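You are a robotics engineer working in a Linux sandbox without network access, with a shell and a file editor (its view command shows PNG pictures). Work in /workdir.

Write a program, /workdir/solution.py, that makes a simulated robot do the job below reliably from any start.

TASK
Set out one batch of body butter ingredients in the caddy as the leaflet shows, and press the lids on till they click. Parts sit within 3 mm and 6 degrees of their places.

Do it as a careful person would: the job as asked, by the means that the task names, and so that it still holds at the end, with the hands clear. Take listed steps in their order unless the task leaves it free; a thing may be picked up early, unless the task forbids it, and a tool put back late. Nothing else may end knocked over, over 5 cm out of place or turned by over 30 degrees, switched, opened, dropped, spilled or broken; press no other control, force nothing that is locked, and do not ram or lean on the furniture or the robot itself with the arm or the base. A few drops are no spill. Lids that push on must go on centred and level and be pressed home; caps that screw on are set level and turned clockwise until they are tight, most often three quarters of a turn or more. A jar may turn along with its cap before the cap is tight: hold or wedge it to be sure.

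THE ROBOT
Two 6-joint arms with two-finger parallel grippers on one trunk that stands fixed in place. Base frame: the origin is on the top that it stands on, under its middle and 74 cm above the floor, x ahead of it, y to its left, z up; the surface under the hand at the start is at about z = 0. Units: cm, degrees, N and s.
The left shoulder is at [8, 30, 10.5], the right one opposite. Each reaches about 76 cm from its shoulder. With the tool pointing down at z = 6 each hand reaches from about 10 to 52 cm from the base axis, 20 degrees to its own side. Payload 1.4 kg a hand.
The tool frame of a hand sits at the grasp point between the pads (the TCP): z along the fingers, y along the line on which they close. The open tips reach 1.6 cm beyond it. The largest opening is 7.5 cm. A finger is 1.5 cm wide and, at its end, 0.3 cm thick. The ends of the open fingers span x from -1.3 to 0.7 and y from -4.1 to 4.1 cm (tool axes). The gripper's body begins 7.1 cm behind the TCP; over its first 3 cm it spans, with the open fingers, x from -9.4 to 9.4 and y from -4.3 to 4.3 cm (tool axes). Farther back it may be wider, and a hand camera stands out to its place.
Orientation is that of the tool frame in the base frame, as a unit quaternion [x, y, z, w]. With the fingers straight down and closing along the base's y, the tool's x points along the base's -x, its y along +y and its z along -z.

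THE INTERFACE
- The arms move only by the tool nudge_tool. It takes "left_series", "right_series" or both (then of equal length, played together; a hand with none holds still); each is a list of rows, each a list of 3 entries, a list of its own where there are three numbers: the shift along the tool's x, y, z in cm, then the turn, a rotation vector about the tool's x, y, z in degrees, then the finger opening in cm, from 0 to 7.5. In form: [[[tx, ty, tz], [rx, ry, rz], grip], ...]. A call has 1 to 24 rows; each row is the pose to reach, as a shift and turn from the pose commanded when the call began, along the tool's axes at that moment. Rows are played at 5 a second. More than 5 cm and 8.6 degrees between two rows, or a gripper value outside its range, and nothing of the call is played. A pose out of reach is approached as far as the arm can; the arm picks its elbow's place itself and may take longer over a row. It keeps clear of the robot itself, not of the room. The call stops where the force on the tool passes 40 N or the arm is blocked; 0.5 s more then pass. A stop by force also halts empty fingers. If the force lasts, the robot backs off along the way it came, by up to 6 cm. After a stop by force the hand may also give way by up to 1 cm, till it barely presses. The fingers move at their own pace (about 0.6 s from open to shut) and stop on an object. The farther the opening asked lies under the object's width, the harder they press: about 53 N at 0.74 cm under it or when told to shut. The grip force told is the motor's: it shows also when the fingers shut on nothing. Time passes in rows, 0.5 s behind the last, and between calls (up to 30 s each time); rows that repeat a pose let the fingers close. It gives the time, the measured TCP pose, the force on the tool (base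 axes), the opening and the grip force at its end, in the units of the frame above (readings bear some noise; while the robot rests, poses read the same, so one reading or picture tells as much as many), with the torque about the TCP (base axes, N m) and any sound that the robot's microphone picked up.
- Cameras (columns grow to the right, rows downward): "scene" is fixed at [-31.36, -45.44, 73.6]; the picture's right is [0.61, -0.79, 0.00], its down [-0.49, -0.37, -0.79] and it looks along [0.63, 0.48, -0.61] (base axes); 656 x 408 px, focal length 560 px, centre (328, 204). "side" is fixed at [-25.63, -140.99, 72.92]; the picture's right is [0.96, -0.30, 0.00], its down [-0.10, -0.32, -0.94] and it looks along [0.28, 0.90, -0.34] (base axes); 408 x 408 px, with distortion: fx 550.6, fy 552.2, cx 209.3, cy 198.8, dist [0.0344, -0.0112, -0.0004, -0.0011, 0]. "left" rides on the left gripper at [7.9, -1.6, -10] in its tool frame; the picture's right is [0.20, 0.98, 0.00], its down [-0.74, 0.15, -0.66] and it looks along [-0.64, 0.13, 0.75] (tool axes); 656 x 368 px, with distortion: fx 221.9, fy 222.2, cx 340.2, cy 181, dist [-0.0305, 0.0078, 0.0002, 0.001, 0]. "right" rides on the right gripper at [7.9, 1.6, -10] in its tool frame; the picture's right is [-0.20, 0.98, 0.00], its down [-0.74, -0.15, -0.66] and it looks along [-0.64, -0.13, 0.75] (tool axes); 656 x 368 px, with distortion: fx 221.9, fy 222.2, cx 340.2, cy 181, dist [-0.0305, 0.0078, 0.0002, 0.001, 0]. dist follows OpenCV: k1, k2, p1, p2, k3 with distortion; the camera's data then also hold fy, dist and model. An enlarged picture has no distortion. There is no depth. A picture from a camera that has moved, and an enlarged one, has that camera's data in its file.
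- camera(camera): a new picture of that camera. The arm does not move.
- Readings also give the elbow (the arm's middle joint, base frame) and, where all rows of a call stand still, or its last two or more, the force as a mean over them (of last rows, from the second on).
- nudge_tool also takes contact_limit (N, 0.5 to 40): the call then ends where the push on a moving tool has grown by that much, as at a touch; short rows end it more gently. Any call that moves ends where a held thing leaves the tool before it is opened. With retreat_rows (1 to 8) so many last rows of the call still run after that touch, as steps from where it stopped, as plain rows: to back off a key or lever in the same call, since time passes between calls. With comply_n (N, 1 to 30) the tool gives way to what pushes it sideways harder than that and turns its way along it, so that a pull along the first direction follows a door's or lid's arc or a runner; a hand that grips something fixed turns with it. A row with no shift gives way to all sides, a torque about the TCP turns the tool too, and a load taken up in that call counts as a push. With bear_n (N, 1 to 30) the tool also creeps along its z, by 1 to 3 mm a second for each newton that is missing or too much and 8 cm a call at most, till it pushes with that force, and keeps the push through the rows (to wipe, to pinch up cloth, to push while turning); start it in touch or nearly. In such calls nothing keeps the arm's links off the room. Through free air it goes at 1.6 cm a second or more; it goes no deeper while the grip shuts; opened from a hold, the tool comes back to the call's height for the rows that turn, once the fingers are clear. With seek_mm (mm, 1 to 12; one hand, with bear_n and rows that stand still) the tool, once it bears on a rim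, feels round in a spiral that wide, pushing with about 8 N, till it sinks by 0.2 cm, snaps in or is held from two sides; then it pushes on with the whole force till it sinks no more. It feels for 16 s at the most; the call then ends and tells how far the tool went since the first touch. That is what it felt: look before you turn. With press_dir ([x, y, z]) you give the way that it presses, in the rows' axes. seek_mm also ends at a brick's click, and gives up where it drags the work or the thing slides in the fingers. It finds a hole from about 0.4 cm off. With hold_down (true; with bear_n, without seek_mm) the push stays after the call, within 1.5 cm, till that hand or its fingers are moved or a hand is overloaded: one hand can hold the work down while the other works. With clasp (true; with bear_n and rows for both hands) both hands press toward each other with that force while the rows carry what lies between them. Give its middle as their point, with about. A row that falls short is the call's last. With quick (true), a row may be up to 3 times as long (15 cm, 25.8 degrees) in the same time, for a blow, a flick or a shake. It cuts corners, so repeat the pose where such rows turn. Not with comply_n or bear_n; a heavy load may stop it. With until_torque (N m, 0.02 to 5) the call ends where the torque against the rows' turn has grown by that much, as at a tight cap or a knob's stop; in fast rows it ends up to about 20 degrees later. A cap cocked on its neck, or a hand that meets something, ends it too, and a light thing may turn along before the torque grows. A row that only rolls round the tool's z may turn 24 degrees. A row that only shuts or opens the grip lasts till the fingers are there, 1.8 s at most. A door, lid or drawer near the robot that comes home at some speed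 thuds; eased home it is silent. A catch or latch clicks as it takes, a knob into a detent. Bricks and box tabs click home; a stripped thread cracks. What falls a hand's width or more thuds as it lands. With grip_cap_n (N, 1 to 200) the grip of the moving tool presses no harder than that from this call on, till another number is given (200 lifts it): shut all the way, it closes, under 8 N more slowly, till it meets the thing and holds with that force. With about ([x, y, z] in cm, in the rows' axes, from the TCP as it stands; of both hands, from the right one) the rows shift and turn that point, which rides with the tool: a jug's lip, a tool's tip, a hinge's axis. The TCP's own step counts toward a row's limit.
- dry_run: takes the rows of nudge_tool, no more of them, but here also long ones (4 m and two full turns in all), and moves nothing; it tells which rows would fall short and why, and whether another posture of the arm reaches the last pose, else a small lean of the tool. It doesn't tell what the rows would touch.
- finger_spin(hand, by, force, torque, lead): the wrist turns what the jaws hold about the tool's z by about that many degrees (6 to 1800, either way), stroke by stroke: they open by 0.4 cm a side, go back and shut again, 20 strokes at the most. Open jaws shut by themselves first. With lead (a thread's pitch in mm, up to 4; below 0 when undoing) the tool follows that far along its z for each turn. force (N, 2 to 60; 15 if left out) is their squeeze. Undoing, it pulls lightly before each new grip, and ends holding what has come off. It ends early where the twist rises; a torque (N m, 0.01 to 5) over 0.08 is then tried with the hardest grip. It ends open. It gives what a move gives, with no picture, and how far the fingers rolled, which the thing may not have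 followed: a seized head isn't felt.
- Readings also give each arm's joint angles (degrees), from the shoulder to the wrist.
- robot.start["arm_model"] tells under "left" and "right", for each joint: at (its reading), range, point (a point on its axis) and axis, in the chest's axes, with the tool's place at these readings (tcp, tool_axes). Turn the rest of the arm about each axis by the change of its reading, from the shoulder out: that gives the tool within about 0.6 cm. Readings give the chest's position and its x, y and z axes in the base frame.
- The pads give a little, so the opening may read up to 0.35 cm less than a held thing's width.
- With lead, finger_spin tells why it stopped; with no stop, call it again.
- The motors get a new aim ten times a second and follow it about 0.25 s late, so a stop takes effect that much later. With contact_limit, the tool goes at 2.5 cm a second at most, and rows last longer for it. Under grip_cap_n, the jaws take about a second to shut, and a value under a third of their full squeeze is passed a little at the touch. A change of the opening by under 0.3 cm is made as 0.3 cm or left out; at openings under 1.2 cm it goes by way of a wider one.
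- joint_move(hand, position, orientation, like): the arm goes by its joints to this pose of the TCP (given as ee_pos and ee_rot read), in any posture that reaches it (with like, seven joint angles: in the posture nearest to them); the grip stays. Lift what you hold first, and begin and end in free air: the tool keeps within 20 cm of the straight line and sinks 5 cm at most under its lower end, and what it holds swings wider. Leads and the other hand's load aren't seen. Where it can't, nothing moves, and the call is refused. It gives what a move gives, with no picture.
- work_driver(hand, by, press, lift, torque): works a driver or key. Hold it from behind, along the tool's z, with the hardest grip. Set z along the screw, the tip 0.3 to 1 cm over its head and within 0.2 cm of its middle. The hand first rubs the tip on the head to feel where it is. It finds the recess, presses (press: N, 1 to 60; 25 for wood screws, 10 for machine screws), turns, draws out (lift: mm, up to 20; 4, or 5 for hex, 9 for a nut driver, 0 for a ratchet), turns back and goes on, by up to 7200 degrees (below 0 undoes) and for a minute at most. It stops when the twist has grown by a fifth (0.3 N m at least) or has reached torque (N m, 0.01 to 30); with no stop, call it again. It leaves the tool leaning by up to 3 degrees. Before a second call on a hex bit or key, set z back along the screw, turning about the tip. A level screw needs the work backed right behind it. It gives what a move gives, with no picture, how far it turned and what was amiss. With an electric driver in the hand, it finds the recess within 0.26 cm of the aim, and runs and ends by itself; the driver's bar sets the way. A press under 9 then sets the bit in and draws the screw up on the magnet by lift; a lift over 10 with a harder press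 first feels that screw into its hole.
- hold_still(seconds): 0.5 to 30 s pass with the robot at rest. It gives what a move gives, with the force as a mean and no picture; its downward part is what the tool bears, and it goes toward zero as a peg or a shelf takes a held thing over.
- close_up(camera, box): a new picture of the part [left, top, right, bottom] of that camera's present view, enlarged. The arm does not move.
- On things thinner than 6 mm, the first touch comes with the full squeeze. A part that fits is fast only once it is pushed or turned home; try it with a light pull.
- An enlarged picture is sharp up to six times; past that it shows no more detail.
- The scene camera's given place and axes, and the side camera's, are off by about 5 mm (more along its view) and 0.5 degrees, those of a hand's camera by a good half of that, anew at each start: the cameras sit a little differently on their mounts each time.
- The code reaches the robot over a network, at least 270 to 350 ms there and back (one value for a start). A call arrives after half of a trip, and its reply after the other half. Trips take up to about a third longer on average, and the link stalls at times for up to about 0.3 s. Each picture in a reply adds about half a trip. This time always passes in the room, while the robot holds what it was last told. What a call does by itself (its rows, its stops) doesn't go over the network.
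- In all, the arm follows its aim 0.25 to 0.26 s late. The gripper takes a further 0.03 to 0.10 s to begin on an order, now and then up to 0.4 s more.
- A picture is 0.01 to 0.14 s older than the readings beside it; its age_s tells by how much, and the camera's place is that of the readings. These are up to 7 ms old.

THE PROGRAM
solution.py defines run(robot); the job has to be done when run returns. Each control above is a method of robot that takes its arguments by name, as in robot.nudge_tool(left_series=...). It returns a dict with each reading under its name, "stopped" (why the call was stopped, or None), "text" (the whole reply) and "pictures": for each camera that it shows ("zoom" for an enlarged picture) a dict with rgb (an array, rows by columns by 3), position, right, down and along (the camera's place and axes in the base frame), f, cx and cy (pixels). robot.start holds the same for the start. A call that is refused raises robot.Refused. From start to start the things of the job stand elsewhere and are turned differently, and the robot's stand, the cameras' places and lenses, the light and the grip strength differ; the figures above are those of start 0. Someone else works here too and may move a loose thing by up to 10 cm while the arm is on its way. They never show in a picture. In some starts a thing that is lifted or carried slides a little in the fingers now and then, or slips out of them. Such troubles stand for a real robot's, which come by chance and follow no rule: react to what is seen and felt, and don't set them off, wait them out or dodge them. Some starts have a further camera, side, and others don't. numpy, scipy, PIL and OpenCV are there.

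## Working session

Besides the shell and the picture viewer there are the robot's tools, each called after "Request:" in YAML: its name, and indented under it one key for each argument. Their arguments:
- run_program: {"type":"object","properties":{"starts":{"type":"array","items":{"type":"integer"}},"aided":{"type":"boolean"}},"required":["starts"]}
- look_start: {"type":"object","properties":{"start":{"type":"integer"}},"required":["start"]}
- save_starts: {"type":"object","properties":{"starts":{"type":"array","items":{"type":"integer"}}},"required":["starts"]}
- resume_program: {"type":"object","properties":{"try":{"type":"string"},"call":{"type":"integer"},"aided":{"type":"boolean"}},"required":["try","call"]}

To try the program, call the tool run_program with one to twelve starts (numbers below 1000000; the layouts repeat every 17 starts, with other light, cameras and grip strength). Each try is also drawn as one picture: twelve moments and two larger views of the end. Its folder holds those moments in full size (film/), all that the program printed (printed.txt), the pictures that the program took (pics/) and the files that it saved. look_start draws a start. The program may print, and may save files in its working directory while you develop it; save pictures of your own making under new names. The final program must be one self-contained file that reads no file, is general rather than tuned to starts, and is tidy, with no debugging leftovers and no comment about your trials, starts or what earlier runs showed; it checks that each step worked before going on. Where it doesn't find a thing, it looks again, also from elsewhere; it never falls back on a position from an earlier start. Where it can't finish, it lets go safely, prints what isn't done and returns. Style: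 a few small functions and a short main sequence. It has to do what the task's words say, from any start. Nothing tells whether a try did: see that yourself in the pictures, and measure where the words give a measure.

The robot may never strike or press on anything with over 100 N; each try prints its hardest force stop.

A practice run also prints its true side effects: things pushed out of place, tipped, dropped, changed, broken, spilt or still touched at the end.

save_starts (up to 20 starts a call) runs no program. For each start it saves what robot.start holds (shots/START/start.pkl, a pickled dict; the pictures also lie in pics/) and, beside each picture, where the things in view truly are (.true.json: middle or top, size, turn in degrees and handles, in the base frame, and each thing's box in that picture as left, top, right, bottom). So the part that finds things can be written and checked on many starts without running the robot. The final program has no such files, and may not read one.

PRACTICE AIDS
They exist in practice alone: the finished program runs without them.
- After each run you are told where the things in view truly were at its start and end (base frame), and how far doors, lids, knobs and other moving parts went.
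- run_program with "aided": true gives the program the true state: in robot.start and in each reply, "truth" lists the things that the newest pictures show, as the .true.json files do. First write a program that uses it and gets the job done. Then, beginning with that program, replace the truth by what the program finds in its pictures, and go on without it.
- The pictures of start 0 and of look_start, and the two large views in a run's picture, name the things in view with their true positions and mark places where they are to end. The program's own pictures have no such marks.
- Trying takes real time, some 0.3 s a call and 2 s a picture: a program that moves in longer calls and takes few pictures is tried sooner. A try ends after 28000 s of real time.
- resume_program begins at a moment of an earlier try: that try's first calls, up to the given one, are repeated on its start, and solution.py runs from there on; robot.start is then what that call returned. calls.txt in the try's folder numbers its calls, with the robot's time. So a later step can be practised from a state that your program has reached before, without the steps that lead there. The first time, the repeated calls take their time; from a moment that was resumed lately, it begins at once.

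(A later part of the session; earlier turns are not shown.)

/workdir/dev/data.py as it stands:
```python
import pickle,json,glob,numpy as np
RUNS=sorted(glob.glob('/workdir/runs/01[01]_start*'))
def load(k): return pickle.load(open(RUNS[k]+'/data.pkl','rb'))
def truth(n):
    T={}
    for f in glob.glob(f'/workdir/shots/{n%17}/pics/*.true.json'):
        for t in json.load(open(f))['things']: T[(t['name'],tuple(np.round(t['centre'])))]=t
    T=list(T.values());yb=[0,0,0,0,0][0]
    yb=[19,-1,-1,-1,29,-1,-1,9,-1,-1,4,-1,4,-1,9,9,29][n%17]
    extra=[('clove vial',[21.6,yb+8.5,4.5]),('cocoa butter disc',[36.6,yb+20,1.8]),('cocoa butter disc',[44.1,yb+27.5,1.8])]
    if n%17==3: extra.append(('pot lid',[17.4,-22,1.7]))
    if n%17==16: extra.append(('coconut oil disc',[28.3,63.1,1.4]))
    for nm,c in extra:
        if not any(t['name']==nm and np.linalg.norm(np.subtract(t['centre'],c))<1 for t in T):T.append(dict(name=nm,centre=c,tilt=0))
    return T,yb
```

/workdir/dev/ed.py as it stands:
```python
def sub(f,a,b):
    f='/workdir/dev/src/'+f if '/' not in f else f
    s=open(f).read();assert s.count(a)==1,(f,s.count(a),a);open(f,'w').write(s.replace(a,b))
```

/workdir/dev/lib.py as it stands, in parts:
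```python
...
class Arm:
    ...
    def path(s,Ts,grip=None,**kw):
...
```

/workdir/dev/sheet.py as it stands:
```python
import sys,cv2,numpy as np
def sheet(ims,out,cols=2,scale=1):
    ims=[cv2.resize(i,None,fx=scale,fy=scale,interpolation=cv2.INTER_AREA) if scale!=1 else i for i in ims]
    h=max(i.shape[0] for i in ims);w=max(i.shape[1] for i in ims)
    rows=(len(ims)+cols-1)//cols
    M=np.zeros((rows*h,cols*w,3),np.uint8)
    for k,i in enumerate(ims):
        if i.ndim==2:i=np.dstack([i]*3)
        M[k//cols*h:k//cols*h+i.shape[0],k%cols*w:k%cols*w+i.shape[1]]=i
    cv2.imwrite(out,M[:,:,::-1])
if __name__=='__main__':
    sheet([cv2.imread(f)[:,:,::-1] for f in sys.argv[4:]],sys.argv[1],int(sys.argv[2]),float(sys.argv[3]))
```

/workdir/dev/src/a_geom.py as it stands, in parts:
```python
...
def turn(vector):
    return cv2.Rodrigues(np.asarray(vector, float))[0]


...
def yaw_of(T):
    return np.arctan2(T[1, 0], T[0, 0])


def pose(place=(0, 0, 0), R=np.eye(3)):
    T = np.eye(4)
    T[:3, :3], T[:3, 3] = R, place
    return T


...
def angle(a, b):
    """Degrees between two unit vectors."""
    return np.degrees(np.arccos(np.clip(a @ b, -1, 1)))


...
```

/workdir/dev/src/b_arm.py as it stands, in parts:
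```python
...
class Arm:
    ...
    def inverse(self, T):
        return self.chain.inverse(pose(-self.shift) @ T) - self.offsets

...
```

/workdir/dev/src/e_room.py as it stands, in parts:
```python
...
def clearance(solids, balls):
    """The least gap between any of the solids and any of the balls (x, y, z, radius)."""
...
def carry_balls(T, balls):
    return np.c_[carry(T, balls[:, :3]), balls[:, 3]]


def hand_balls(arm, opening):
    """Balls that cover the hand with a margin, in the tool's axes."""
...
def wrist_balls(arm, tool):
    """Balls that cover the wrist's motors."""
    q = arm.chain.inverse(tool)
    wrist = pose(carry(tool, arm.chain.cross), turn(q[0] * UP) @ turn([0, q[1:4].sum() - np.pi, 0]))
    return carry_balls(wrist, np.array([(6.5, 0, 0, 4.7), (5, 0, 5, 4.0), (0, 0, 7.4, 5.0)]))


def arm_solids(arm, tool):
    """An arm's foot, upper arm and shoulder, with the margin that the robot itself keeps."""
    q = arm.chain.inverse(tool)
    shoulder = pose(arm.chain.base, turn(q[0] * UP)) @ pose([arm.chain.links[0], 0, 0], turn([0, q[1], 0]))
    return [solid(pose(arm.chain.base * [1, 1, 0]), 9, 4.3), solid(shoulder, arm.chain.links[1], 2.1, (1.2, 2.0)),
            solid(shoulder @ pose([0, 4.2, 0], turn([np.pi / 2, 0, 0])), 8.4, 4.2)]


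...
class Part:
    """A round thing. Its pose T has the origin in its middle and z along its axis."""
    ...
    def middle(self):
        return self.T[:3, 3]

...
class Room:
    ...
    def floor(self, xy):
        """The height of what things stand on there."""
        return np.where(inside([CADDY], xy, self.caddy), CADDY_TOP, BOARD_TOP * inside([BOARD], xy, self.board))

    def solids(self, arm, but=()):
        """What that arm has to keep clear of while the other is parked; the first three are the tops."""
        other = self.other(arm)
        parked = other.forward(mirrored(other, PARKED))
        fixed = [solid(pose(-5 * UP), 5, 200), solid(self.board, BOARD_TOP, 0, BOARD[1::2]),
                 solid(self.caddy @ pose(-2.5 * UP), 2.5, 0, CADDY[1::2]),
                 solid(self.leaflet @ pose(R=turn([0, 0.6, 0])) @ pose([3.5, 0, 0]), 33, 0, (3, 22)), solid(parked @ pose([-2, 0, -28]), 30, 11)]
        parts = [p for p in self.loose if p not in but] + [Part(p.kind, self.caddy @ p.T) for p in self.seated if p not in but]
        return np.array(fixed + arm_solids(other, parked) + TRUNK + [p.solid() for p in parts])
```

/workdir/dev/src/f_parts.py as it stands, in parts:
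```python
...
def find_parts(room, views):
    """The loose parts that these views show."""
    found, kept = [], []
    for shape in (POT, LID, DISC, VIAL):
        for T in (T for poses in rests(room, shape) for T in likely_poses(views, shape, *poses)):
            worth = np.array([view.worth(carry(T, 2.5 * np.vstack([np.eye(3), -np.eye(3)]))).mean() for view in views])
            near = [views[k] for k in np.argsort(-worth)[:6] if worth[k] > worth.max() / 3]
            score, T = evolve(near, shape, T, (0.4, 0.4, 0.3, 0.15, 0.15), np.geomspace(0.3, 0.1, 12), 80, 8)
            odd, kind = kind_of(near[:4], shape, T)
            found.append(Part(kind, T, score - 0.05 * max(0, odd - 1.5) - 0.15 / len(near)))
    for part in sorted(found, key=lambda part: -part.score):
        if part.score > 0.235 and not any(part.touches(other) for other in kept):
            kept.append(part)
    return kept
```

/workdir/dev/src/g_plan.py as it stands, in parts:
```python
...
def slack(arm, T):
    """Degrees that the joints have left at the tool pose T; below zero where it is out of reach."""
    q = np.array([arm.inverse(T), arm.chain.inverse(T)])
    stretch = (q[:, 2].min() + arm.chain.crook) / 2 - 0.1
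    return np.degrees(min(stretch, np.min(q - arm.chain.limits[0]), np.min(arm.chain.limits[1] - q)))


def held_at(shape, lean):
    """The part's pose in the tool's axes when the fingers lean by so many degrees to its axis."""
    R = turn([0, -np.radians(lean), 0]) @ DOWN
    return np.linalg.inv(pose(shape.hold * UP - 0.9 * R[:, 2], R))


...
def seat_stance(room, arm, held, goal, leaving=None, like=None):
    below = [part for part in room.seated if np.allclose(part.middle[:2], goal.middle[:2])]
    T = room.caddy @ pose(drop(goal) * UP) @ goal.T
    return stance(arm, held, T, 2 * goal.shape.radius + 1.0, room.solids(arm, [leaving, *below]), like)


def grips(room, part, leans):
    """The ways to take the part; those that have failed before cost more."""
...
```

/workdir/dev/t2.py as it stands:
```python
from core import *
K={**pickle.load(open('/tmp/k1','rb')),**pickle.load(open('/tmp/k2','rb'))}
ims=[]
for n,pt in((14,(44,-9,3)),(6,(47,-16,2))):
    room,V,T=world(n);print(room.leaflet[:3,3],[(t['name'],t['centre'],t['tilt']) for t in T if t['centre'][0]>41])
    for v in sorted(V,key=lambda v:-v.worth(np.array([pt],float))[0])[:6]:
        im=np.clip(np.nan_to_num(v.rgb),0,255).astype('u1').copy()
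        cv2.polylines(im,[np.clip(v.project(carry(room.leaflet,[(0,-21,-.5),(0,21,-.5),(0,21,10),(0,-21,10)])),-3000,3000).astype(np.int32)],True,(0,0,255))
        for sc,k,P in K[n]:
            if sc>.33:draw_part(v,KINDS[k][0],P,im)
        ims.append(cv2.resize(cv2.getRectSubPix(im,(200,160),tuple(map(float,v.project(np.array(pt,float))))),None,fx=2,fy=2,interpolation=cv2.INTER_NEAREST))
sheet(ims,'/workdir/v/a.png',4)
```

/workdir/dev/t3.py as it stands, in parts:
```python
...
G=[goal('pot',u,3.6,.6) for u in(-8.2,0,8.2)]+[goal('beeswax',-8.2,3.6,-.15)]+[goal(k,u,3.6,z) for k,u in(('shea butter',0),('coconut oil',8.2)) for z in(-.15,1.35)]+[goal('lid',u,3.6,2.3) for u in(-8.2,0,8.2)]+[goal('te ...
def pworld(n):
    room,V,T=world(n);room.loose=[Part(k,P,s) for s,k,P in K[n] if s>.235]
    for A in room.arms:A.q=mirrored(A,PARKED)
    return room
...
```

View /workdir/start0/pics/000_scene.png

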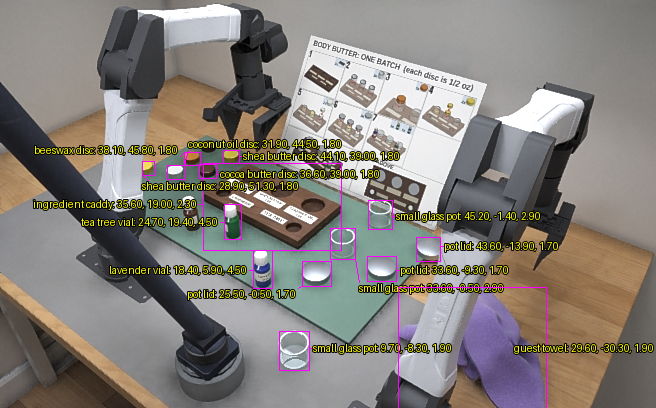

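```bash
cd /workdir/dev; cat > t4.py <<'E'
from t3 import *
for n in map(int,sys.argv[1:]):
    room=pworld(n)
    print('layout',n,'caddy',room.caddy[:2,3],np.degrees(yaw_of(room.caddy)))
    for g in G[:8]: room.seated.append(g)
    room.loose=[p for p in room.loose if p.kind not in('pot','beeswax','shea butter','coconut oil')]
    for p in room.loose:
        if p.kind=='lid':
            print(' lid',p.middle,'tilt %.0f'%angle(p.T[:3,2],UP),[(g.arm.side[0],g.lean,round(g.cost,1)) for g in grips(room,p,LEANS)])
    for g in G[8:11]:
        print(' seat',(room.caddy@g.T)[:3,3],[(A.side[0],l,round(c,1)) for A in room.arms for l in LEANS for c in [seat_stance(room,A,held_at(LID,l),g).cost] if c<np.inf])
E
python t4.py 0 2 3
```

```text
layout 0 caddy [35.53 18.8 ] -90.07965574761947
 lid [25.51 -0.61  1.56] tilt 3 [('l', -10, np.float64(1.0)), ('l', 0, np.float64(0.7)), ('l', 10, np.float64(1.2)), ('r', -10, np.float64(0.8)), ('r', 0, np.float64(0.6)), ('r', 10, np.float64(0.8))]
 lid [33.75 -9.5   1.32] tilt 3 []
 lid [ 43.6  -13.49   1.57] tilt 0 [('r', -10, np.float64(1.6)), ('r', 0, np.float64(1.3)), ('r', 10, np.float64(0.8))]
 seat [39.14 27.    5.8 ] [('l', -50, np.float64(3.1)), ('l', -40, np.float64(2.1)), ('l', -30, np.float64(1.7)), ('l', -20, np.float64(1.5)), ('l', -10, np.float64(1.4)), ('l', 0, np.float64(1.2)), ('l', 10, np.float64(0.6)), ('l', 20, np.float64(0.6)), ('l', 30, np.float64(0.6)), ('l', 40, np.float64(1.0)), ('l', 50, np.float64(1.4)), ('l', 60, np.float64(1.8))]
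 seat [39.13 18.8   5.8 ] [('l', -30, np.float64(2.3)), ('l', -20, np.float64(1.7)), ('l', -10, np.float64(1.6)), ('l', 0, np.float64(1.5)), ('l', 10, np.float64(0.6)), ('l', 20, np.float64(0.6)), ('l', 30, np.float64(0.7)), ('l', 40, np.float64(0.9)), ('l', 50, np.float64(1.4)), ('l', 60, np.float64(1.8)), ('r', 40, np.float64(1.2)), ('r', 50, np.float64(1.2)), ('r', 60, np.float64(2.0))]
 seat [39.12 10.6   5.8 ] [('l', -40, np.float64(2.1)), ('l', -30, np.float64(1.8)), ('l', -20, np.float64(1.7)), ('l', -10, np.float64(1.7)), ('l', 0, np.float64(2.1)), ('l', 10, np.float64(0.7)), ('l', 20, np.float64(0.5)), ('l', 30, np.float64(0.7)), ('l', 40, np.float64(0.9)), ('l', 50, np.float64(1.3)), ('l', 60, np.float64(1.7)), ('r', -50, np.float64(3.3)), ('r', -40, np.float64(2.7)), ('r', -30, np.float64(2.4)), ('r', -20, np.float64(2.8)), ('r', 30, np.float64(0.8)), ('r', 40, np.float64(0.8)), ('r', 50, np.float64(1.0)), ('r', 60, np.float64(1.4))]
layout 2 caddy [35.5  -0.91] -89.97456715872627
 lid [ 26.31 -33.73   1.47] tilt 1 [('r', -10, np.float64(0.9)), ('r', 0, np.float64(0.7)), ('r', 10, np.float64(1.5))]
 lid [ 33.64 -29.33   1.39] tilt 2 []
 lid [ 48.3  -33.61   0.94] tilt 13 [('r', -30, np.float64(1.9)), ('r', -20, np.float64(1.8)), ('r', -10, np.float64(2.5)), ('r', 20, np.float64(0.5)), ('r', 30, np.float64(0.5)), ('r', 40, np.float64(0.6)), ('r', 50, np.float64(0.9)), ('r', 60, np.float64(1.3))]
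 seat [39.09  7.29  5.8 ] [('l', -50, np.float64(3.2)), ('l', -40, np.float64(2.1)), ('l', -30, np.float64(1.7)), ('l', -20, np.float64(1.5)), ('l', -10, np.float64(1.5)), ('l', 0, np.float64(1.6)), ('l', 10, np.float64(0.6)), ('l', 20, np.float64(0.5)), ('l', 30, np.float64(0.6)), ('l', 40, np.float64(0.8)), ('l', 50, np.float64(1.1)), ('l', 60, np.float64(1.4)), ('r', -40, np.float64(2.4)), ('r', -30, np.float64(2.2)), ('r', -20, np.float64(2.5)), ('r', 20, np.float64(1.1)), ('r', 30, np.float64(0.7)), ('r', 40, np.float64(0.9)), ('r', 50, np.float64(1.1)), ('r', 60, np.float64(1.7))]
 seat [39.1  -0.91  5.8 ] [('l', -40, np.float64(2.6)), ('l', -30, np.float64(2.3)), ('l', -20, np.float64(2.1)), ('l', -10, np.float64(2.0)), ('l', 0, np.float64(4.2)), ('l', 10, np.float64(1.2)), ('l', 20, np.float64(0.6)), ('l', 30, np.float64(0.7)), ('l', 40, np.float64(0.9)), ('l', 50, np.float64(1.1)), ('l', 60, np.float64(1.7)), ('r', -40, np.float64(2.7)), ('r', -30, np.float64(2.4)), ('r', -20, np.float64(2.1)), ('r', -10, np.float64(2.1)), ('r', 0, np.float64(3.9)), ('r', 10, np.float64(1.1)), ('r', 20, np.float64(0.6)), ('r', 30, np.float64(0.7)), ('r', 40, np.float64(0.9)), ('r', 50, np.float64(1.2)), ('r', 60, np.float64(1.6))]
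 seat [39.1  -9.11  5.8 ] [('l', -40, np.float64(3.0)), ('l', -30, np.float64(2.6)), ('l', -20, np.float64(2.4)), ('l', 30, np.float64(0.8)), ('l', 40, np.float64(0.9)), ('l', 50, np.float64(1.1)), ('l', 60, np.float64(1.8)), ('r', -50, np.float64(2.5)), ('r', -40, np.float64(2.1)), ('r', -30, np.float64(1.8)), ('r', -20, np.float64(1.6)), ('r', -10, np.float64(1.5)), ('r', 0, np.float64(1.7)), ('r', 10, np.float64(0.7)), ('r', 20, np.float64(0.5)), ('r', 30, np.float64(0.6)), ('r', 40, np.float64(0.9)), ('r', 50, np.float64(1.2)), ('r', 60, np.float64(1.5))]
layout 3 caddy [36.79  1.33] 92.06143212272868
 lid [ 35.59 -29.25   1.26] tilt 2 []
 lid [ 44.79 -27.64   1.29] tilt 2 []
 lid [ 17.45 -21.66   1.55] tilt 7 [('l', 40, np.float64(1.1)), ('l', 50, np.float64(1.5)), ('r', -20, np.float64(1.6)), ('r', -10, np.float64(1.1)), ('r', 0, np.float64(0.9)), ('r', 10, np.float64(1.3)), ('r', 20, np.float64(1.9)), ('r', 30, np.float64(2.6)), ('r', 40, np.float64(7.6))]
 seat [33.49 -7.    5.8 ] [('l', -50, np.float64(4.0)), ('l', -40, np.float64(2.4)), ('l', -30, np.float64(2.2)), ('l', -20, np.float64(2.2)), ('l', -10, np.float64(2.1)), ('l', 10, np.float64(2.2)), ('l', 20, np.float64(0.6)), ('l', 30, np.float64(0.6)), ('l', 40, np.float64(0.9)), ('l', 50, np.float64(1.2)), ('l', 60, np.float64(1.6)), ('r', -50, np.float64(2.4)), ('r', -40, np.float64(2.0)), ('r', -30, np.float64(1.7)), ('r', -20, np.float64(1.4)), ('r', -10, np.float64(1.3)), ('r', 0, np.float64(1.0)), ('r', 10, np.float64(0.6)), ('r', 20, np.float64(0.5)), ('r', 30, np.float64(0.6)), ('r', 40, np.float64(0.8)), ('r', 50, np.float64(1.1)), ('r', 60, np.float64(1.5))]
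 seat [33.19  1.2   5.8 ] [('l', -30, np.float64(5.4)), ('l', -20, np.float64(2.0)), ('l', -10, np.float64(1.7)), ('l', 0, np.float64(1.6)), ('l', 10, np.float64(0.6)), ('l', 20, np.float64(0.5)), ('l', 30, np.float64(0.6)), ('l', 40, np.float64(0.9)), ('l', 50, np.float64(1.2)), ('l', 60, np.float64(1.6)), ('r', -30, np.float64(5.0)), ('r', -20, np.float64(2.1)), ('r', -10, np.float64(1.8)), ('r', 0, np.float64(2.0)), ('r', 10, np.float64(0.6)), ('r', 20, np.float64(0.5)), ('r', 30, np.float64(0.6)), ('r', 40, np.float64(0.8)), ('r', 50, np.float64(1.1)), ('r', 60, np.float64(1.6))]
 seat [32.9   9.39  5.8 ] [('l', -50, np.float64(3.0)), ('l', -40, np.float64(1.9)), ('l', -30, np.float64(1.6)), ('l', -20, np.float64(1.3)), ('l', -10, np.float64(1.2)), ('l', 0, np.float64(0.9)), ('l', 10, np.float64(0.5)), ('l', 20, np.float64(0.5)), ('l', 30, np.float64(0.6)), ('l', 40, np.float64(0.8)), ('l', 50, np.float64(1.1)), ('l', 60, np.float64(1.6)), ('r', -20, np.float64(2.4)), ('r', -10, np.float64(2.5)), ('r', 20, np.float64(0.7)), ('r', 30, np.float64(0.7)), ('r', 40, np.float64(1.1)), ('r', 50, np.float64(1.5)), ('r', 60, np.float64(1.9))]
```

```bash
cd /workdir/dev; python - <<'E'
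from ed import sub
sub('e_room.py','''    def solids(self, arm, but=()):''','''    def grounded(self, part):
        """The part, raised as far as it seems to be sunk into the top under it."""
        rest = part.shape.height / 2 if abs(part.T[2, 2]) > 0.7 else part.shape.radius
        part.T = pose(max(0, self.floor(part.middle[:2]) + rest - part.middle[2]) * UP) @ part.T
        return part

    def solids(self, arm, but=()):''')
sub('f_parts.py','kept.append(part)','kept.append(room.grounded(part))')
sub('/workdir/dev/t3.py','[Part(k,P,s) for','[room.grounded(Part(k,P,s)) for')
E
(python t3.py 0 1 2 3 4 5 6 7 8 > /tmp/a &  python t3.py 9 10 11 12 13 14 15 16 > /tmp/b; wait); cat /tmp/a /tmp/b
```

```text
0 5s pot:l10:1 pot:l10:2 pot:r30:3 bee:l20:1 she:l20:1 she:l20:1 coc:l20:1 coc:l10:2 lid:l10:1 lid:l20:1 lid:r30:2 tea:l10:1 lav:l10:1
1 5s pot:r20:1 pot:r20:1 pot:r-20:2 bee:l20:1 she:l20:1 she:l20:1 coc:l30:1 coc:r30:2 lid:r30:1 lid:r20:1 lid:r30:2 tea:r10:1 lav:l20:1
2 6s pot:r30:1 pot:r20:1 pot:l30:2[-0.2 -0.2  1.4 -0.5] bee:l20:1 she:l20:1 she:l20:1 coc:r20:1 coc:l30:1 lid:r30:1 lid:r20:1 lid:r10:1 tea:r10:1 lav:l20:1
3 5s pot:r20:1 pot:r10:1 pot:r20:1 bee:l20:2 she:l10:1 she:l20:1 coc:l10:1 coc:l10:2 lid:r10:1 lid:r10:1 lid:r20:3 tea:l20:1 lav:r10:1
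4 5s pot:l10:1 pot:l20:1 pot:l20:2 bee:l30:2 she:l10:1 she:l20:1 coc:l20:1 coc:l10:1 lid:l10:1 lid:l20:1 NONE lid NONE tea tree NONE lavender
5 5s pot:r10:1 pot:r10:1 pot:l40:3 bee:l20:1 she:l10:1 she:l20:1 coc:l10:1 coc:l20:1 lid:r10:1 lid:r10:1 lid:r30:1 tea:l20:1 lav:r10:1
6 5s pot:r20:1 pot:r20:1 pot:r20:1 bee:l20:1 she:l20:1 she:l20:1 coc:r20:1 coc:l30:1 lid:r20:1 lid:r20:1 lid:r-20:3 tea:r10:1 lav:r50:4
7 6s pot:l20:1 pot:r30:2 pot:l40:2 bee:l10:1 she:l20:1 she:l20:1 coc:l20:1 coc:l20:2 lid:l10:1 lid:r30:1 lid:r30:1 tea:r20:1 lav:l10:1
8 5s pot:r30:1 pot:r20:1 pot:r20:2 bee:l20:1 she:l20:1 she:l20:1 coc:r30:1 coc:l30:1 lid:r30:2 lid:r20:1 lid:r-20:3 tea:r20:1 lav:l20:1
9 6s pot:r30:1 pot:r20:1 pot:r10:2 bee:l20:1 she:l20:1 she:l30:2 coc:r20:1 coc:l30:1 lid:r30:2 lid:r20:1 lid:r10:2 tea:r20:1 lav:r20:1
10 5s pot:l30:1 pot:r20:1 pot:r20:1 bee:l10:1 she:l20:1 she:l20:1 coc:l20:1 coc:l-20:4 lid:r30:2 lid:r20:1 NONE lid tea:r10:1 lav:l10:1
11 5s pot:r20:1 pot:r20:1 pot:r10:1 bee:l20:1 she:l20:1 she:l20:1 coc:r20:1 coc:l30:2 lid:r20:2 lid:r20:1 lid:r30:2 tea:r10:1 lav:l20:1
12 5s pot:r10:1 pot:r20:1 pot:r30:2 bee:l10:1 she:l10:1 she:l10:1 coc:l10:1 coc:l10:1 lid:r10:1 lid:r20:1 lid:r-20:6 tea:l20:1 lav:r20:1
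13 6s pot:r30:1 pot:r20:1 pot:r20:2 bee:l20:1 she:l20:1 she:l20:1 coc:r20:1 coc:l30:1 lid:r20:2 lid:r20:1 lid:r-10:3 tea:r10:1 lav:l20:1
14 6s pot:l20:1 pot:r30:2 pot:r10:2 bee:l20:1 she:l20:1 she:l20:1 coc:l30:1 coc:l-30:3 lid:l20:1 lid:r30:2 lid:r20:1 tea:r20:1 lav:l20:1
15 6s pot:l10:1 pot:l20:1 pot:r20:1 bee:l10:1 she:l10:1 she:l20:1 coc:l20:1 NONE coconut oil NONE lid lid:r30:1 lid:r20:1 tea:l20:1 lav:l10:1
16 6s pot:l10:1 pot:l20:1 pot:l10:2 bee:l10:1 she:l10:1 she:l20:1 coc:l30:1 coc:l10:1 lid:l10:1 lid:l20:1 NONE lid tea:l0:2 lav:l10:1
```

```bash
cd /workdir/dev; cat > t4.py <<'E'
from t3 import *
for n in map(int,sys.argv[1:]):
    room=pworld(n)
    print('layout',n,'caddy',room.caddy[:2,3],np.degrees(yaw_of(room.caddy)).round())
    for p in room.loose:
        g=[(g.arm.side[0],g.lean) for g in grips(room,p,LEANS)]
        if len(g)<4 or p.kind=='lid' or p.shape is VIAL and n==4:print(' ',p.kind,p.middle,'axis',p.T[:3,2],' '.join(f'{a}{l}' for a,l in g))
E
python t4.py 4 10 15 16; python - <<'E'
import cv2,sys
sys.path.insert(0,'/workdir/dev')
from sheet import sheet
sheet([cv2.imread(f'/workdir/shots/{n}/pics/000_scene.png')[:,:,::-1] for n in (4,10,15,16)],'/workdir/v/a.png')
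E
```

```text
layout 4 caddy [35.76 29.13] -90.0
  clove [21.82 37.63  4.59] axis [0.01 0.   1.  ] l-50 l-40 l-30 l-20 l-10 l0 l10 l20 l30 l40 l50 l60
  lid [35.19 -1.85  1.68] axis [-0.03 -0.05  1.  ] l-30 l-20 l-10 l0 l10 l20 l30 l40 l50 r-30 r-20 r-10 r0 r10 r20 r30 r40 r50
  lid [26.78  6.56  1.65] axis [-0.02  0.01  1.  ] l-20 l-10 l0 l10 l20 r-30 r-20 r-10 r0 r10 r20
  lid [45.75 -4.65  1.23] axis [-0.04 -0.31  0.95] l40 l50 r-20 r-10 r0 r10 r20 r30 r40
  tea tree [12.8  15.49  1.6 ] axis [-1.    0.08  0.01] l-90 l-80 l-70 l-60 l90 r-90 r-80 r-70
  lavender [13.01 20.29  1.45] axis [-0.99 -0.05  0.16] l-90
  lid [45.91 35.76  1.86] axis [ 0.5  -0.01  0.86] 
  lid [46.11 30.28  1.73] axis [ 0.5  -0.01  0.86] 
layout 10 caddy [35.58  4.06] -90.0
  coconut oil [12.66 24.18  0.75] axis [0.   0.02 1.  ] l-20 r50
  lid [ 33.63 -24.33   1.65] axis [0.   0.01 1.  ] r-30 r-20 r-10 r0 r10 r20
  lid [ 40.59 -29.4    1.09] axis [-0.   -0.35  0.94] r-30 r-20 r-10 r0 r10 r20 r30 r40 r50
  lid [ 15.8  -27.36   0.65] axis [-0.25 -0.04  0.97] 
  lid [45.95  1.9   1.79] axis [ 0.54 -0.01  0.84] 
  coconut oil [46.01 -2.12  1.75] axis [ 0.55 -0.02  0.84] 
layout 15 caddy [35.48  8.92] -90.0
  lid [ 28.38 -21.61   1.65] axis [-0.01  0.02  1.  ] r-30 r-20 r-10 r0 r10 r20
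  coconut oil [15.97 29.82  1.53] axis [-0.5  -0.02  0.86] 
  lid [ 40.51 -18.39   1.65] axis [-0.04  0.01  1.  ] r-20 r-10 r0 r10 r20
  lid [ 48.17 -23.95   1.65] axis [ 0.14 -0.16  0.98] r-40 r-30 r-20 r-10 r0 r10 r20 r30 r40 r50 r60
  lid [45.57  0.33  1.93] axis [0.52 0.   0.85] l50 l60 l70 r50 r60 r70
layout 16 caddy [35.78 29.06] -90.0
  lid [33.72  0.66  1.69] axis [-0.04  0.01  1.  ] l-30 l-20 l-10 l0 l10 l20 l30 r-30 r-20 r-10 r0 r10 r20 r30
  lid [17.82 -2.57  1.65] axis [-0.23 -0.18  0.96] l-50 l-40 l-30 l-20 l-10 l0 l10 l20 l30 l40 l50 l60 r-50 r-40 r-30 r-20 r-10 r0 r10 r20 r30 r40
  lid [48.01 -3.12  1.65] axis [ 0.21 -0.13  0.97] l40 l50 l60 r-40 r-30 r-20 r30 r40 r50 r60
  pot [50.71 52.19  2.3 ] axis [ 0.09 -0.99 -0.08] 
```

View /workdir/v/a.png

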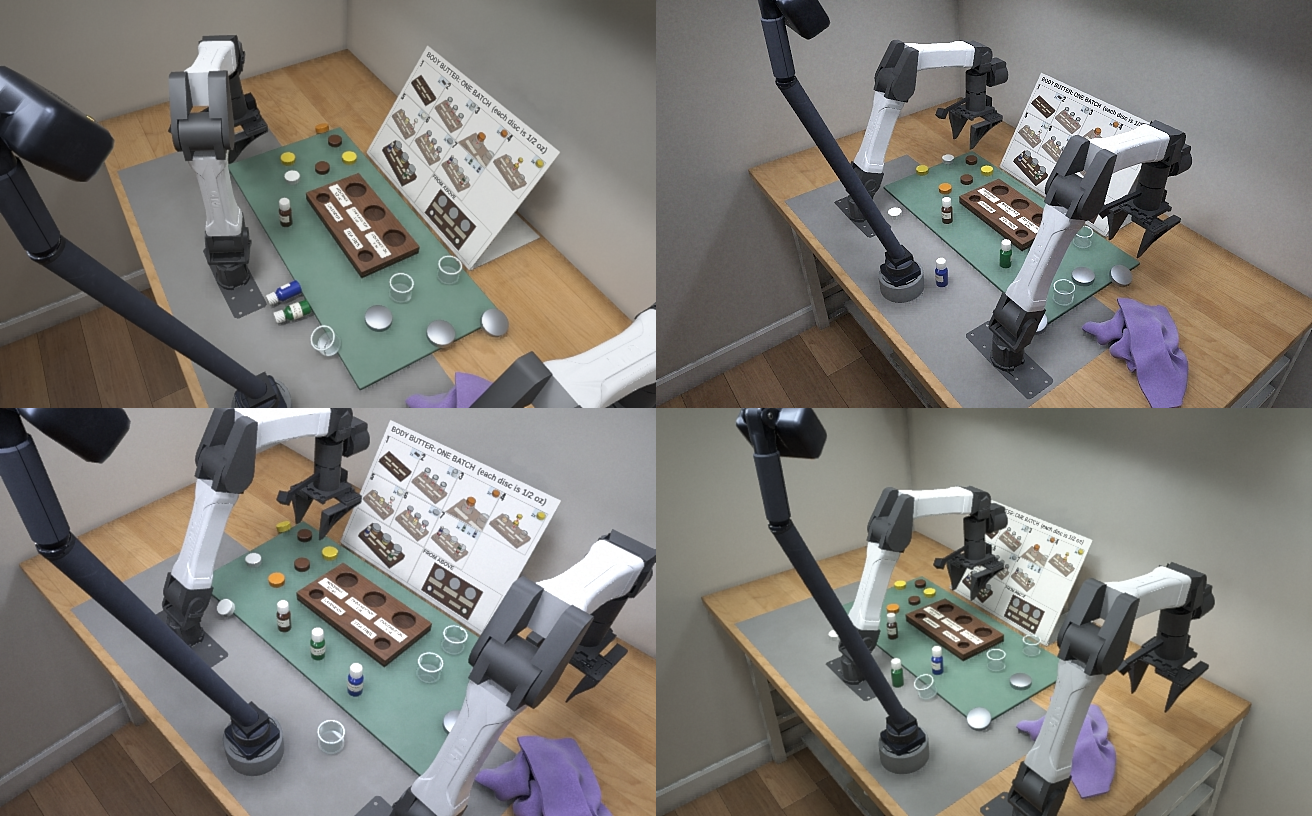

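```bash
cd /workdir/dev; cat > t5.py <<'E'
from t3 import *
import data
for n,kind,xy in((10,'lid',(15.8,-27.4)),(15,'coconut oil',(16,29.8)),(10,'coconut oil',(12.6,24.2)),(14,'coconut oil',None)):
    room=pworld(n)
    p=min([p for p in room.loose if p.kind==kind],key=lambda p:min(np.linalg.norm(p.middle-A.chain.base) for A in room.arms))
    t=min(data.truth(n)[0],key=lambda t:np.linalg.norm(p.middle-t['centre']))
    print(n,kind,p.middle,p.T[:3,2],{k:t[k] for k in('centre','tilt')})
    A=min(room.arms,key=lambda A:np.linalg.norm(p.middle-A.chain.base));S=room.solids(A,[p]);balls=hand_balls(A,2*p.shape.radius+1.2)
    print(np.degrees(A.chain.limits),A.chain.links,A.chain.cross,np.degrees(A.offsets))
    R=[]
    for side in(-10,0,10):
      for lean in range(-60,61,5):
        for yaw in range(0,360,10):
            tool=p.T@pose(R=turn(np.radians(yaw)*UP)@turn([np.radians(side),0,0]))@np.linalg.inv(held_at(p.shape,lean))
            s=slack(A,tool)
            if s<0:continue
            B=carry_balls(tool,balls)
            g=[clearance(S[:3],B),clearance(S[3:],np.vstack([B,wrist_balls(A,tool)]))]+[clearance(x[None],B) for x in arm_solids(A,tool)]
            R.append((min(g[0]+.3,*g[1:]),side,lean,yaw,s,g,np.degrees(A.inverse(tool))))
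    for side in(-10,0,10):
      for r in sorted([r for r in R if r[1]==side],key=lambda r:-r[0])[:4]:print('  %.2f side %d lean %d yaw %d slack %.0f'%r[:5],np.array(r[5]),r[6].round())
E
python t5.py
```

```text
10 lid [ 15.8  -27.36   0.65] [-0.25 -0.04  0.97] {'centre': [15.8, -27.4, 1.3], 'tilt': 15}
[[-148.  -88.    2.  -88.    2. -118.]
 [ 173.  118.  175.   88.  178.  118.]] [ 2.   26.4  25.23  7.41] [ -4.4   -0.   -16.63] [ 0.27 -0.05  0.07  2.47 -1.12  0.06]
  0.07 side -10 lean -30 yaw 300 slack 27 [-0.23  1.91  1.15  2.76  0.41] [-31. -10. 148.  60. 106. -26.]
  0.07 side -10 lean -30 yaw 310 slack 27 [-0.23  0.83  1.82  2.53  1.04] [-23. -10. 146.  60. 104. -25.]
  0.07 side -10 lean -25 yaw 310 slack 27 [-0.23  0.85  1.54  2.74  0.52] [-21. -16. 148.  59. 102. -28.]
  0.05 side -10 lean -20 yaw 310 slack 25 [-0.23  0.86  1.07  2.6   0.05] [-18. -22. 150.  59. 100. -31.]
  0.01 side 0 lean -30 yaw 310 slack 26 [-0.23  1.01  1.57  0.25  0.01] [-31. -12. 149.  59. 109. -13.]
  -0.01 side 0 lean -35 yaw 300 slack 26 [-0.3   1.98  1.03  0.33  0.2 ] [-39.  -6. 149.  59. 113. -12.]
  -0.04 side 0 lean -30 yaw 300 slack 24 [-0.26  2.07  0.69  0.66 -0.04] [-39. -13. 151.  59. 112. -14.]
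  -0.05 side 0 lean -40 yaw 310 slack 26 [-0.35  0.79  1.92  0.02  0.11] [-32.   1. 145.  60. 111.  -9.]
  -0.04 side 10 lean -30 yaw 100 slack 26 [-0.26  2.29  0.59  0.07 -0.04] [ 69.  -6. 149.  60.  73.  25.]
  -0.18 side 10 lean -20 yaw 90 slack 25 [-0.23  2.54  0.55  0.49 -0.18] [ 58. -19. 150.  59.  78.  30.]
  -0.19 side 10 lean -25 yaw 90 slack 26 [-0.23  1.87  1.02  0.03 -0.19] [ 60. -13. 149.  60.  76.  26.]
  -0.28 side 10 lean -35 yaw 110 slack 26 [-0.5  -0.28  0.05 -0.06 -0.07] [ 79.   1. 149.  60.  69.  23.]
15 coconut oil [15.97 29.82  1.53] [-0.5  -0.02  0.86] {'centre': [16.0, 30.0, 1.5], 'tilt': 31}
[[-148.  -88.    2.  -88.    2. -118.]
 [ 173.  118.  175.   88.  178.  118.]] [ 2.   26.41 25.23  7.41] [ -4.4    0.   -16.63] [-0.24 -0.3   0.01  4.51  0.03 -0.95]
  -0.41 side -10 lean -60 yaw 350 slack 19 [-0.15 -0.31  3.97 -0.41  2.34] [ -6.   5. 136.  65.  91.  -6.]
  -0.43 side -10 lean -60 yaw 0 slack 19 [-0.23  0.77  4.34 -0.43  2.27] [  3.   4. 136.  65.  87.  -9.]
  -0.47 side -10 lean -60 yaw 340 slack 18 [ 0.07 -0.4   3.6  -0.47  2.32] [-14.   6. 136.  66.  95.  -4.]
  -0.54 side -10 lean -60 yaw 10 slack 19 [-0.26  0.49  4.29 -0.54  2.13] [ 11.   5. 136.  66.  82. -11.]
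  -0.33 side 0 lean -60 yaw 0 slack 19 [ 0.09  0.03  4.45 -0.33  2.25] [ -0.   4. 136.  65.  90.   2.]
  -0.35 side 0 lean -60 yaw 350 slack 19 [-0.17  0.25  4.19 -0.35  2.14] [ -9.   4. 136.  65.  95.   5.]
  -0.40 side 0 lean -60 yaw 10 slack 19 [-0.08  0.05  4.07 -0.4   2.29] [  8.   4. 137.  65.  86.  -0.]
  -0.44 side 0 lean -60 yaw 340 slack 19 [-0.26 -0.02  3.81 -0.44  1.95] [-17.   6. 137.  66.  99.   7.]
  0.20 side 10 lean -60 yaw 30 slack 19 [-0.06  0.39  3.13  0.2   2.64] [ 23.   6. 137.  65.  81.   6.]
  0.01 side 10 lean -55 yaw 10 slack 20 [-0.2   0.41  3.88  0.01  1.5 ] [  5.  -1. 138.  64.  90.  11.]
  -0.01 side 10 lean -60 yaw 350 slack 18 [-0.3   0.68  4.42  0.41  2.02] [-11.   5. 136.  66.  98.  16.]
  -0.03 side 10 lean -55 yaw 20 slack 21 [ 0.02  0.62  3.5  -0.03  1.65] [ 14.  -1. 139.  64.  86.   9.]
10 coconut oil [12.66 24.18  0.75] [0.   0.02 1.  ] {'centre': [12.7, 24.1, 0.8], 'tilt': 0}
[[-148.  -88.    2.  -88.    2. -118.]
 [ 173.  118.  175.   88.  178.  118.]] [ 2.   26.41 25.21  7.4 ] [ -4.4    0.   -16.63] [-0.34 -0.38 -0.04  1.69 -0.2   0.7 ]
  0.21 side -10 lean -15 yaw 260 slack 24 [-0.09  3.01  1.69  1.18  0.38] [-63. -11. 144.  63.  91. -38.]
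  0.18 side -10 lean -20 yaw 250 slack 23 [-0.12  4.58  1.56  1.79  0.22] [-72.  -8. 144.  64.  94. -39.]
  0.18 side -10 lean -20 yaw 260 slack 23 [-0.12  3.15  1.67  0.98  0.81] [-66.  -6. 142.  64.  93. -35.]
  0.16 side -10 lean -25 yaw 250 slack 23 [-0.14  4.64  1.59  1.5   0.66] [-75.  -3. 142.  64.  96. -36.]
  0.59 side 0 lean -20 yaw 10 slack 25 [0.29 3.09 1.77 1.13 0.95] [-14. -10. 145.  62.  81.  22.]
  0.54 side 0 lean -15 yaw 10 slack 26 [0.32 3.85 1.76 1.25 0.54] [-16. -16. 147.  61.  83.  24.]
  0.50 side 0 lean -20 yaw 20 slack 25 [0.2  2.49 1.45 1.97 0.55] [ -8. -12. 147.  62.  80.  26.]
  0.42 side 0 lean -25 yaw 20 slack 24 [0.12 1.88 1.53 1.79 1.11] [ -6.  -6. 145.  62.  78.  23.]
  0.29 side 10 lean -10 yaw 350 slack 25 [-0.01  2.08  2.54  1.17  0.51] [-37. -15. 145.  62.  93.  28.]
  0.29 side 10 lean -10 yaw 0 slack 25 [-0.01  3.74  2.17  2.33  0.81] [-33. -15. 145.  62.  92.  33.]
  0.28 side 10 lean -10 yaw 10 slack 25 [-0.02  4.4   1.87  2.37  0.39] [-28. -16. 145.  63.  91.  38.]
  0.25 side 10 lean -15 yaw 350 slack 24 [-0.05  2.2   2.5   1.3   0.66] [-35.  -9. 143.  63.  92.  26.]
14 coconut oil [15.54 24.15  1.43] [-0.37  0.01  0.93] {'centre': [15.5, 24.1, 1.4], 'tilt': 23}
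[[-148.  -88.    2.  -88.    2. -118.]
 [ 173.  118.  175.   88.  178.  118.]] [ 2.   26.41 25.22  7.4 ] [ -4.4   -0.   -16.63] [-0.34 -0.09 -0.08 -3.4   0.06  3.33]
  0.04 side -10 lean -20 yaw 240 slack 26 [0.35 2.66 1.37 0.14 0.04] [-80.  -7. 148.  62. 115. -36.]
  -0.13 side -10 lean -15 yaw 250 slack 26 [ 0.46  2.81  1.57 -0.09 -0.13] [-73. -14. 148.  62. 111. -36.]
  -0.17 side -10 lean -10 yaw 250 slack 25 [ 0.49  2.88  1.17  0.5  -0.17] [-70. -20. 149.  61. 109. -40.]
  -0.23 side -10 lean -25 yaw 230 slack 25 [ 0.09  0.89  1.05  0.23 -0.23] [-88.  -1. 149.  63. 119. -35.]
  0.78 side 0 lean -30 yaw 30 slack 27 [0.52 3.84 2.17 1.8  0.78] [  1. -18. 146.  61.  75.  22.]
  0.68 side 0 lean -30 yaw 20 slack 27 [0.38 2.99 3.09 1.39 0.84] [ -6. -16. 144.  61.  79.  20.]
  0.64 side 0 lean -35 yaw 20 slack 25 [0.34 2.98 3.58 1.26 0.84] [ -4. -10. 142.  63.  77.  17.]
  0.64 side 0 lean -35 yaw 40 slack 26 [0.34 3.31 1.75 1.71 0.72] [ 10. -14. 147.  61.  69.  21.]
  0.50 side 10 lean -35 yaw 40 slack 25 [0.2  2.52 2.24 2.72 0.64] [  4. -11. 144.  63.  75.  32.]
  0.47 side 10 lean -40 yaw 40 slack 24 [0.17 1.53 2.66 2.96 1.1 ] [  6.  -5. 142.  64.  73.  28.]
  0.46 side 10 lean -25 yaw 30 slack 26 [0.16 2.65 2.14 2.67 0.49] [ -9. -20. 145.  62.  84.  37.]
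  0.45 side 10 lean -45 yaw 40 slack 22 [0.15 0.54 3.01 3.13 1.59] [  8.   0. 140.  66.  71.  25.]
```

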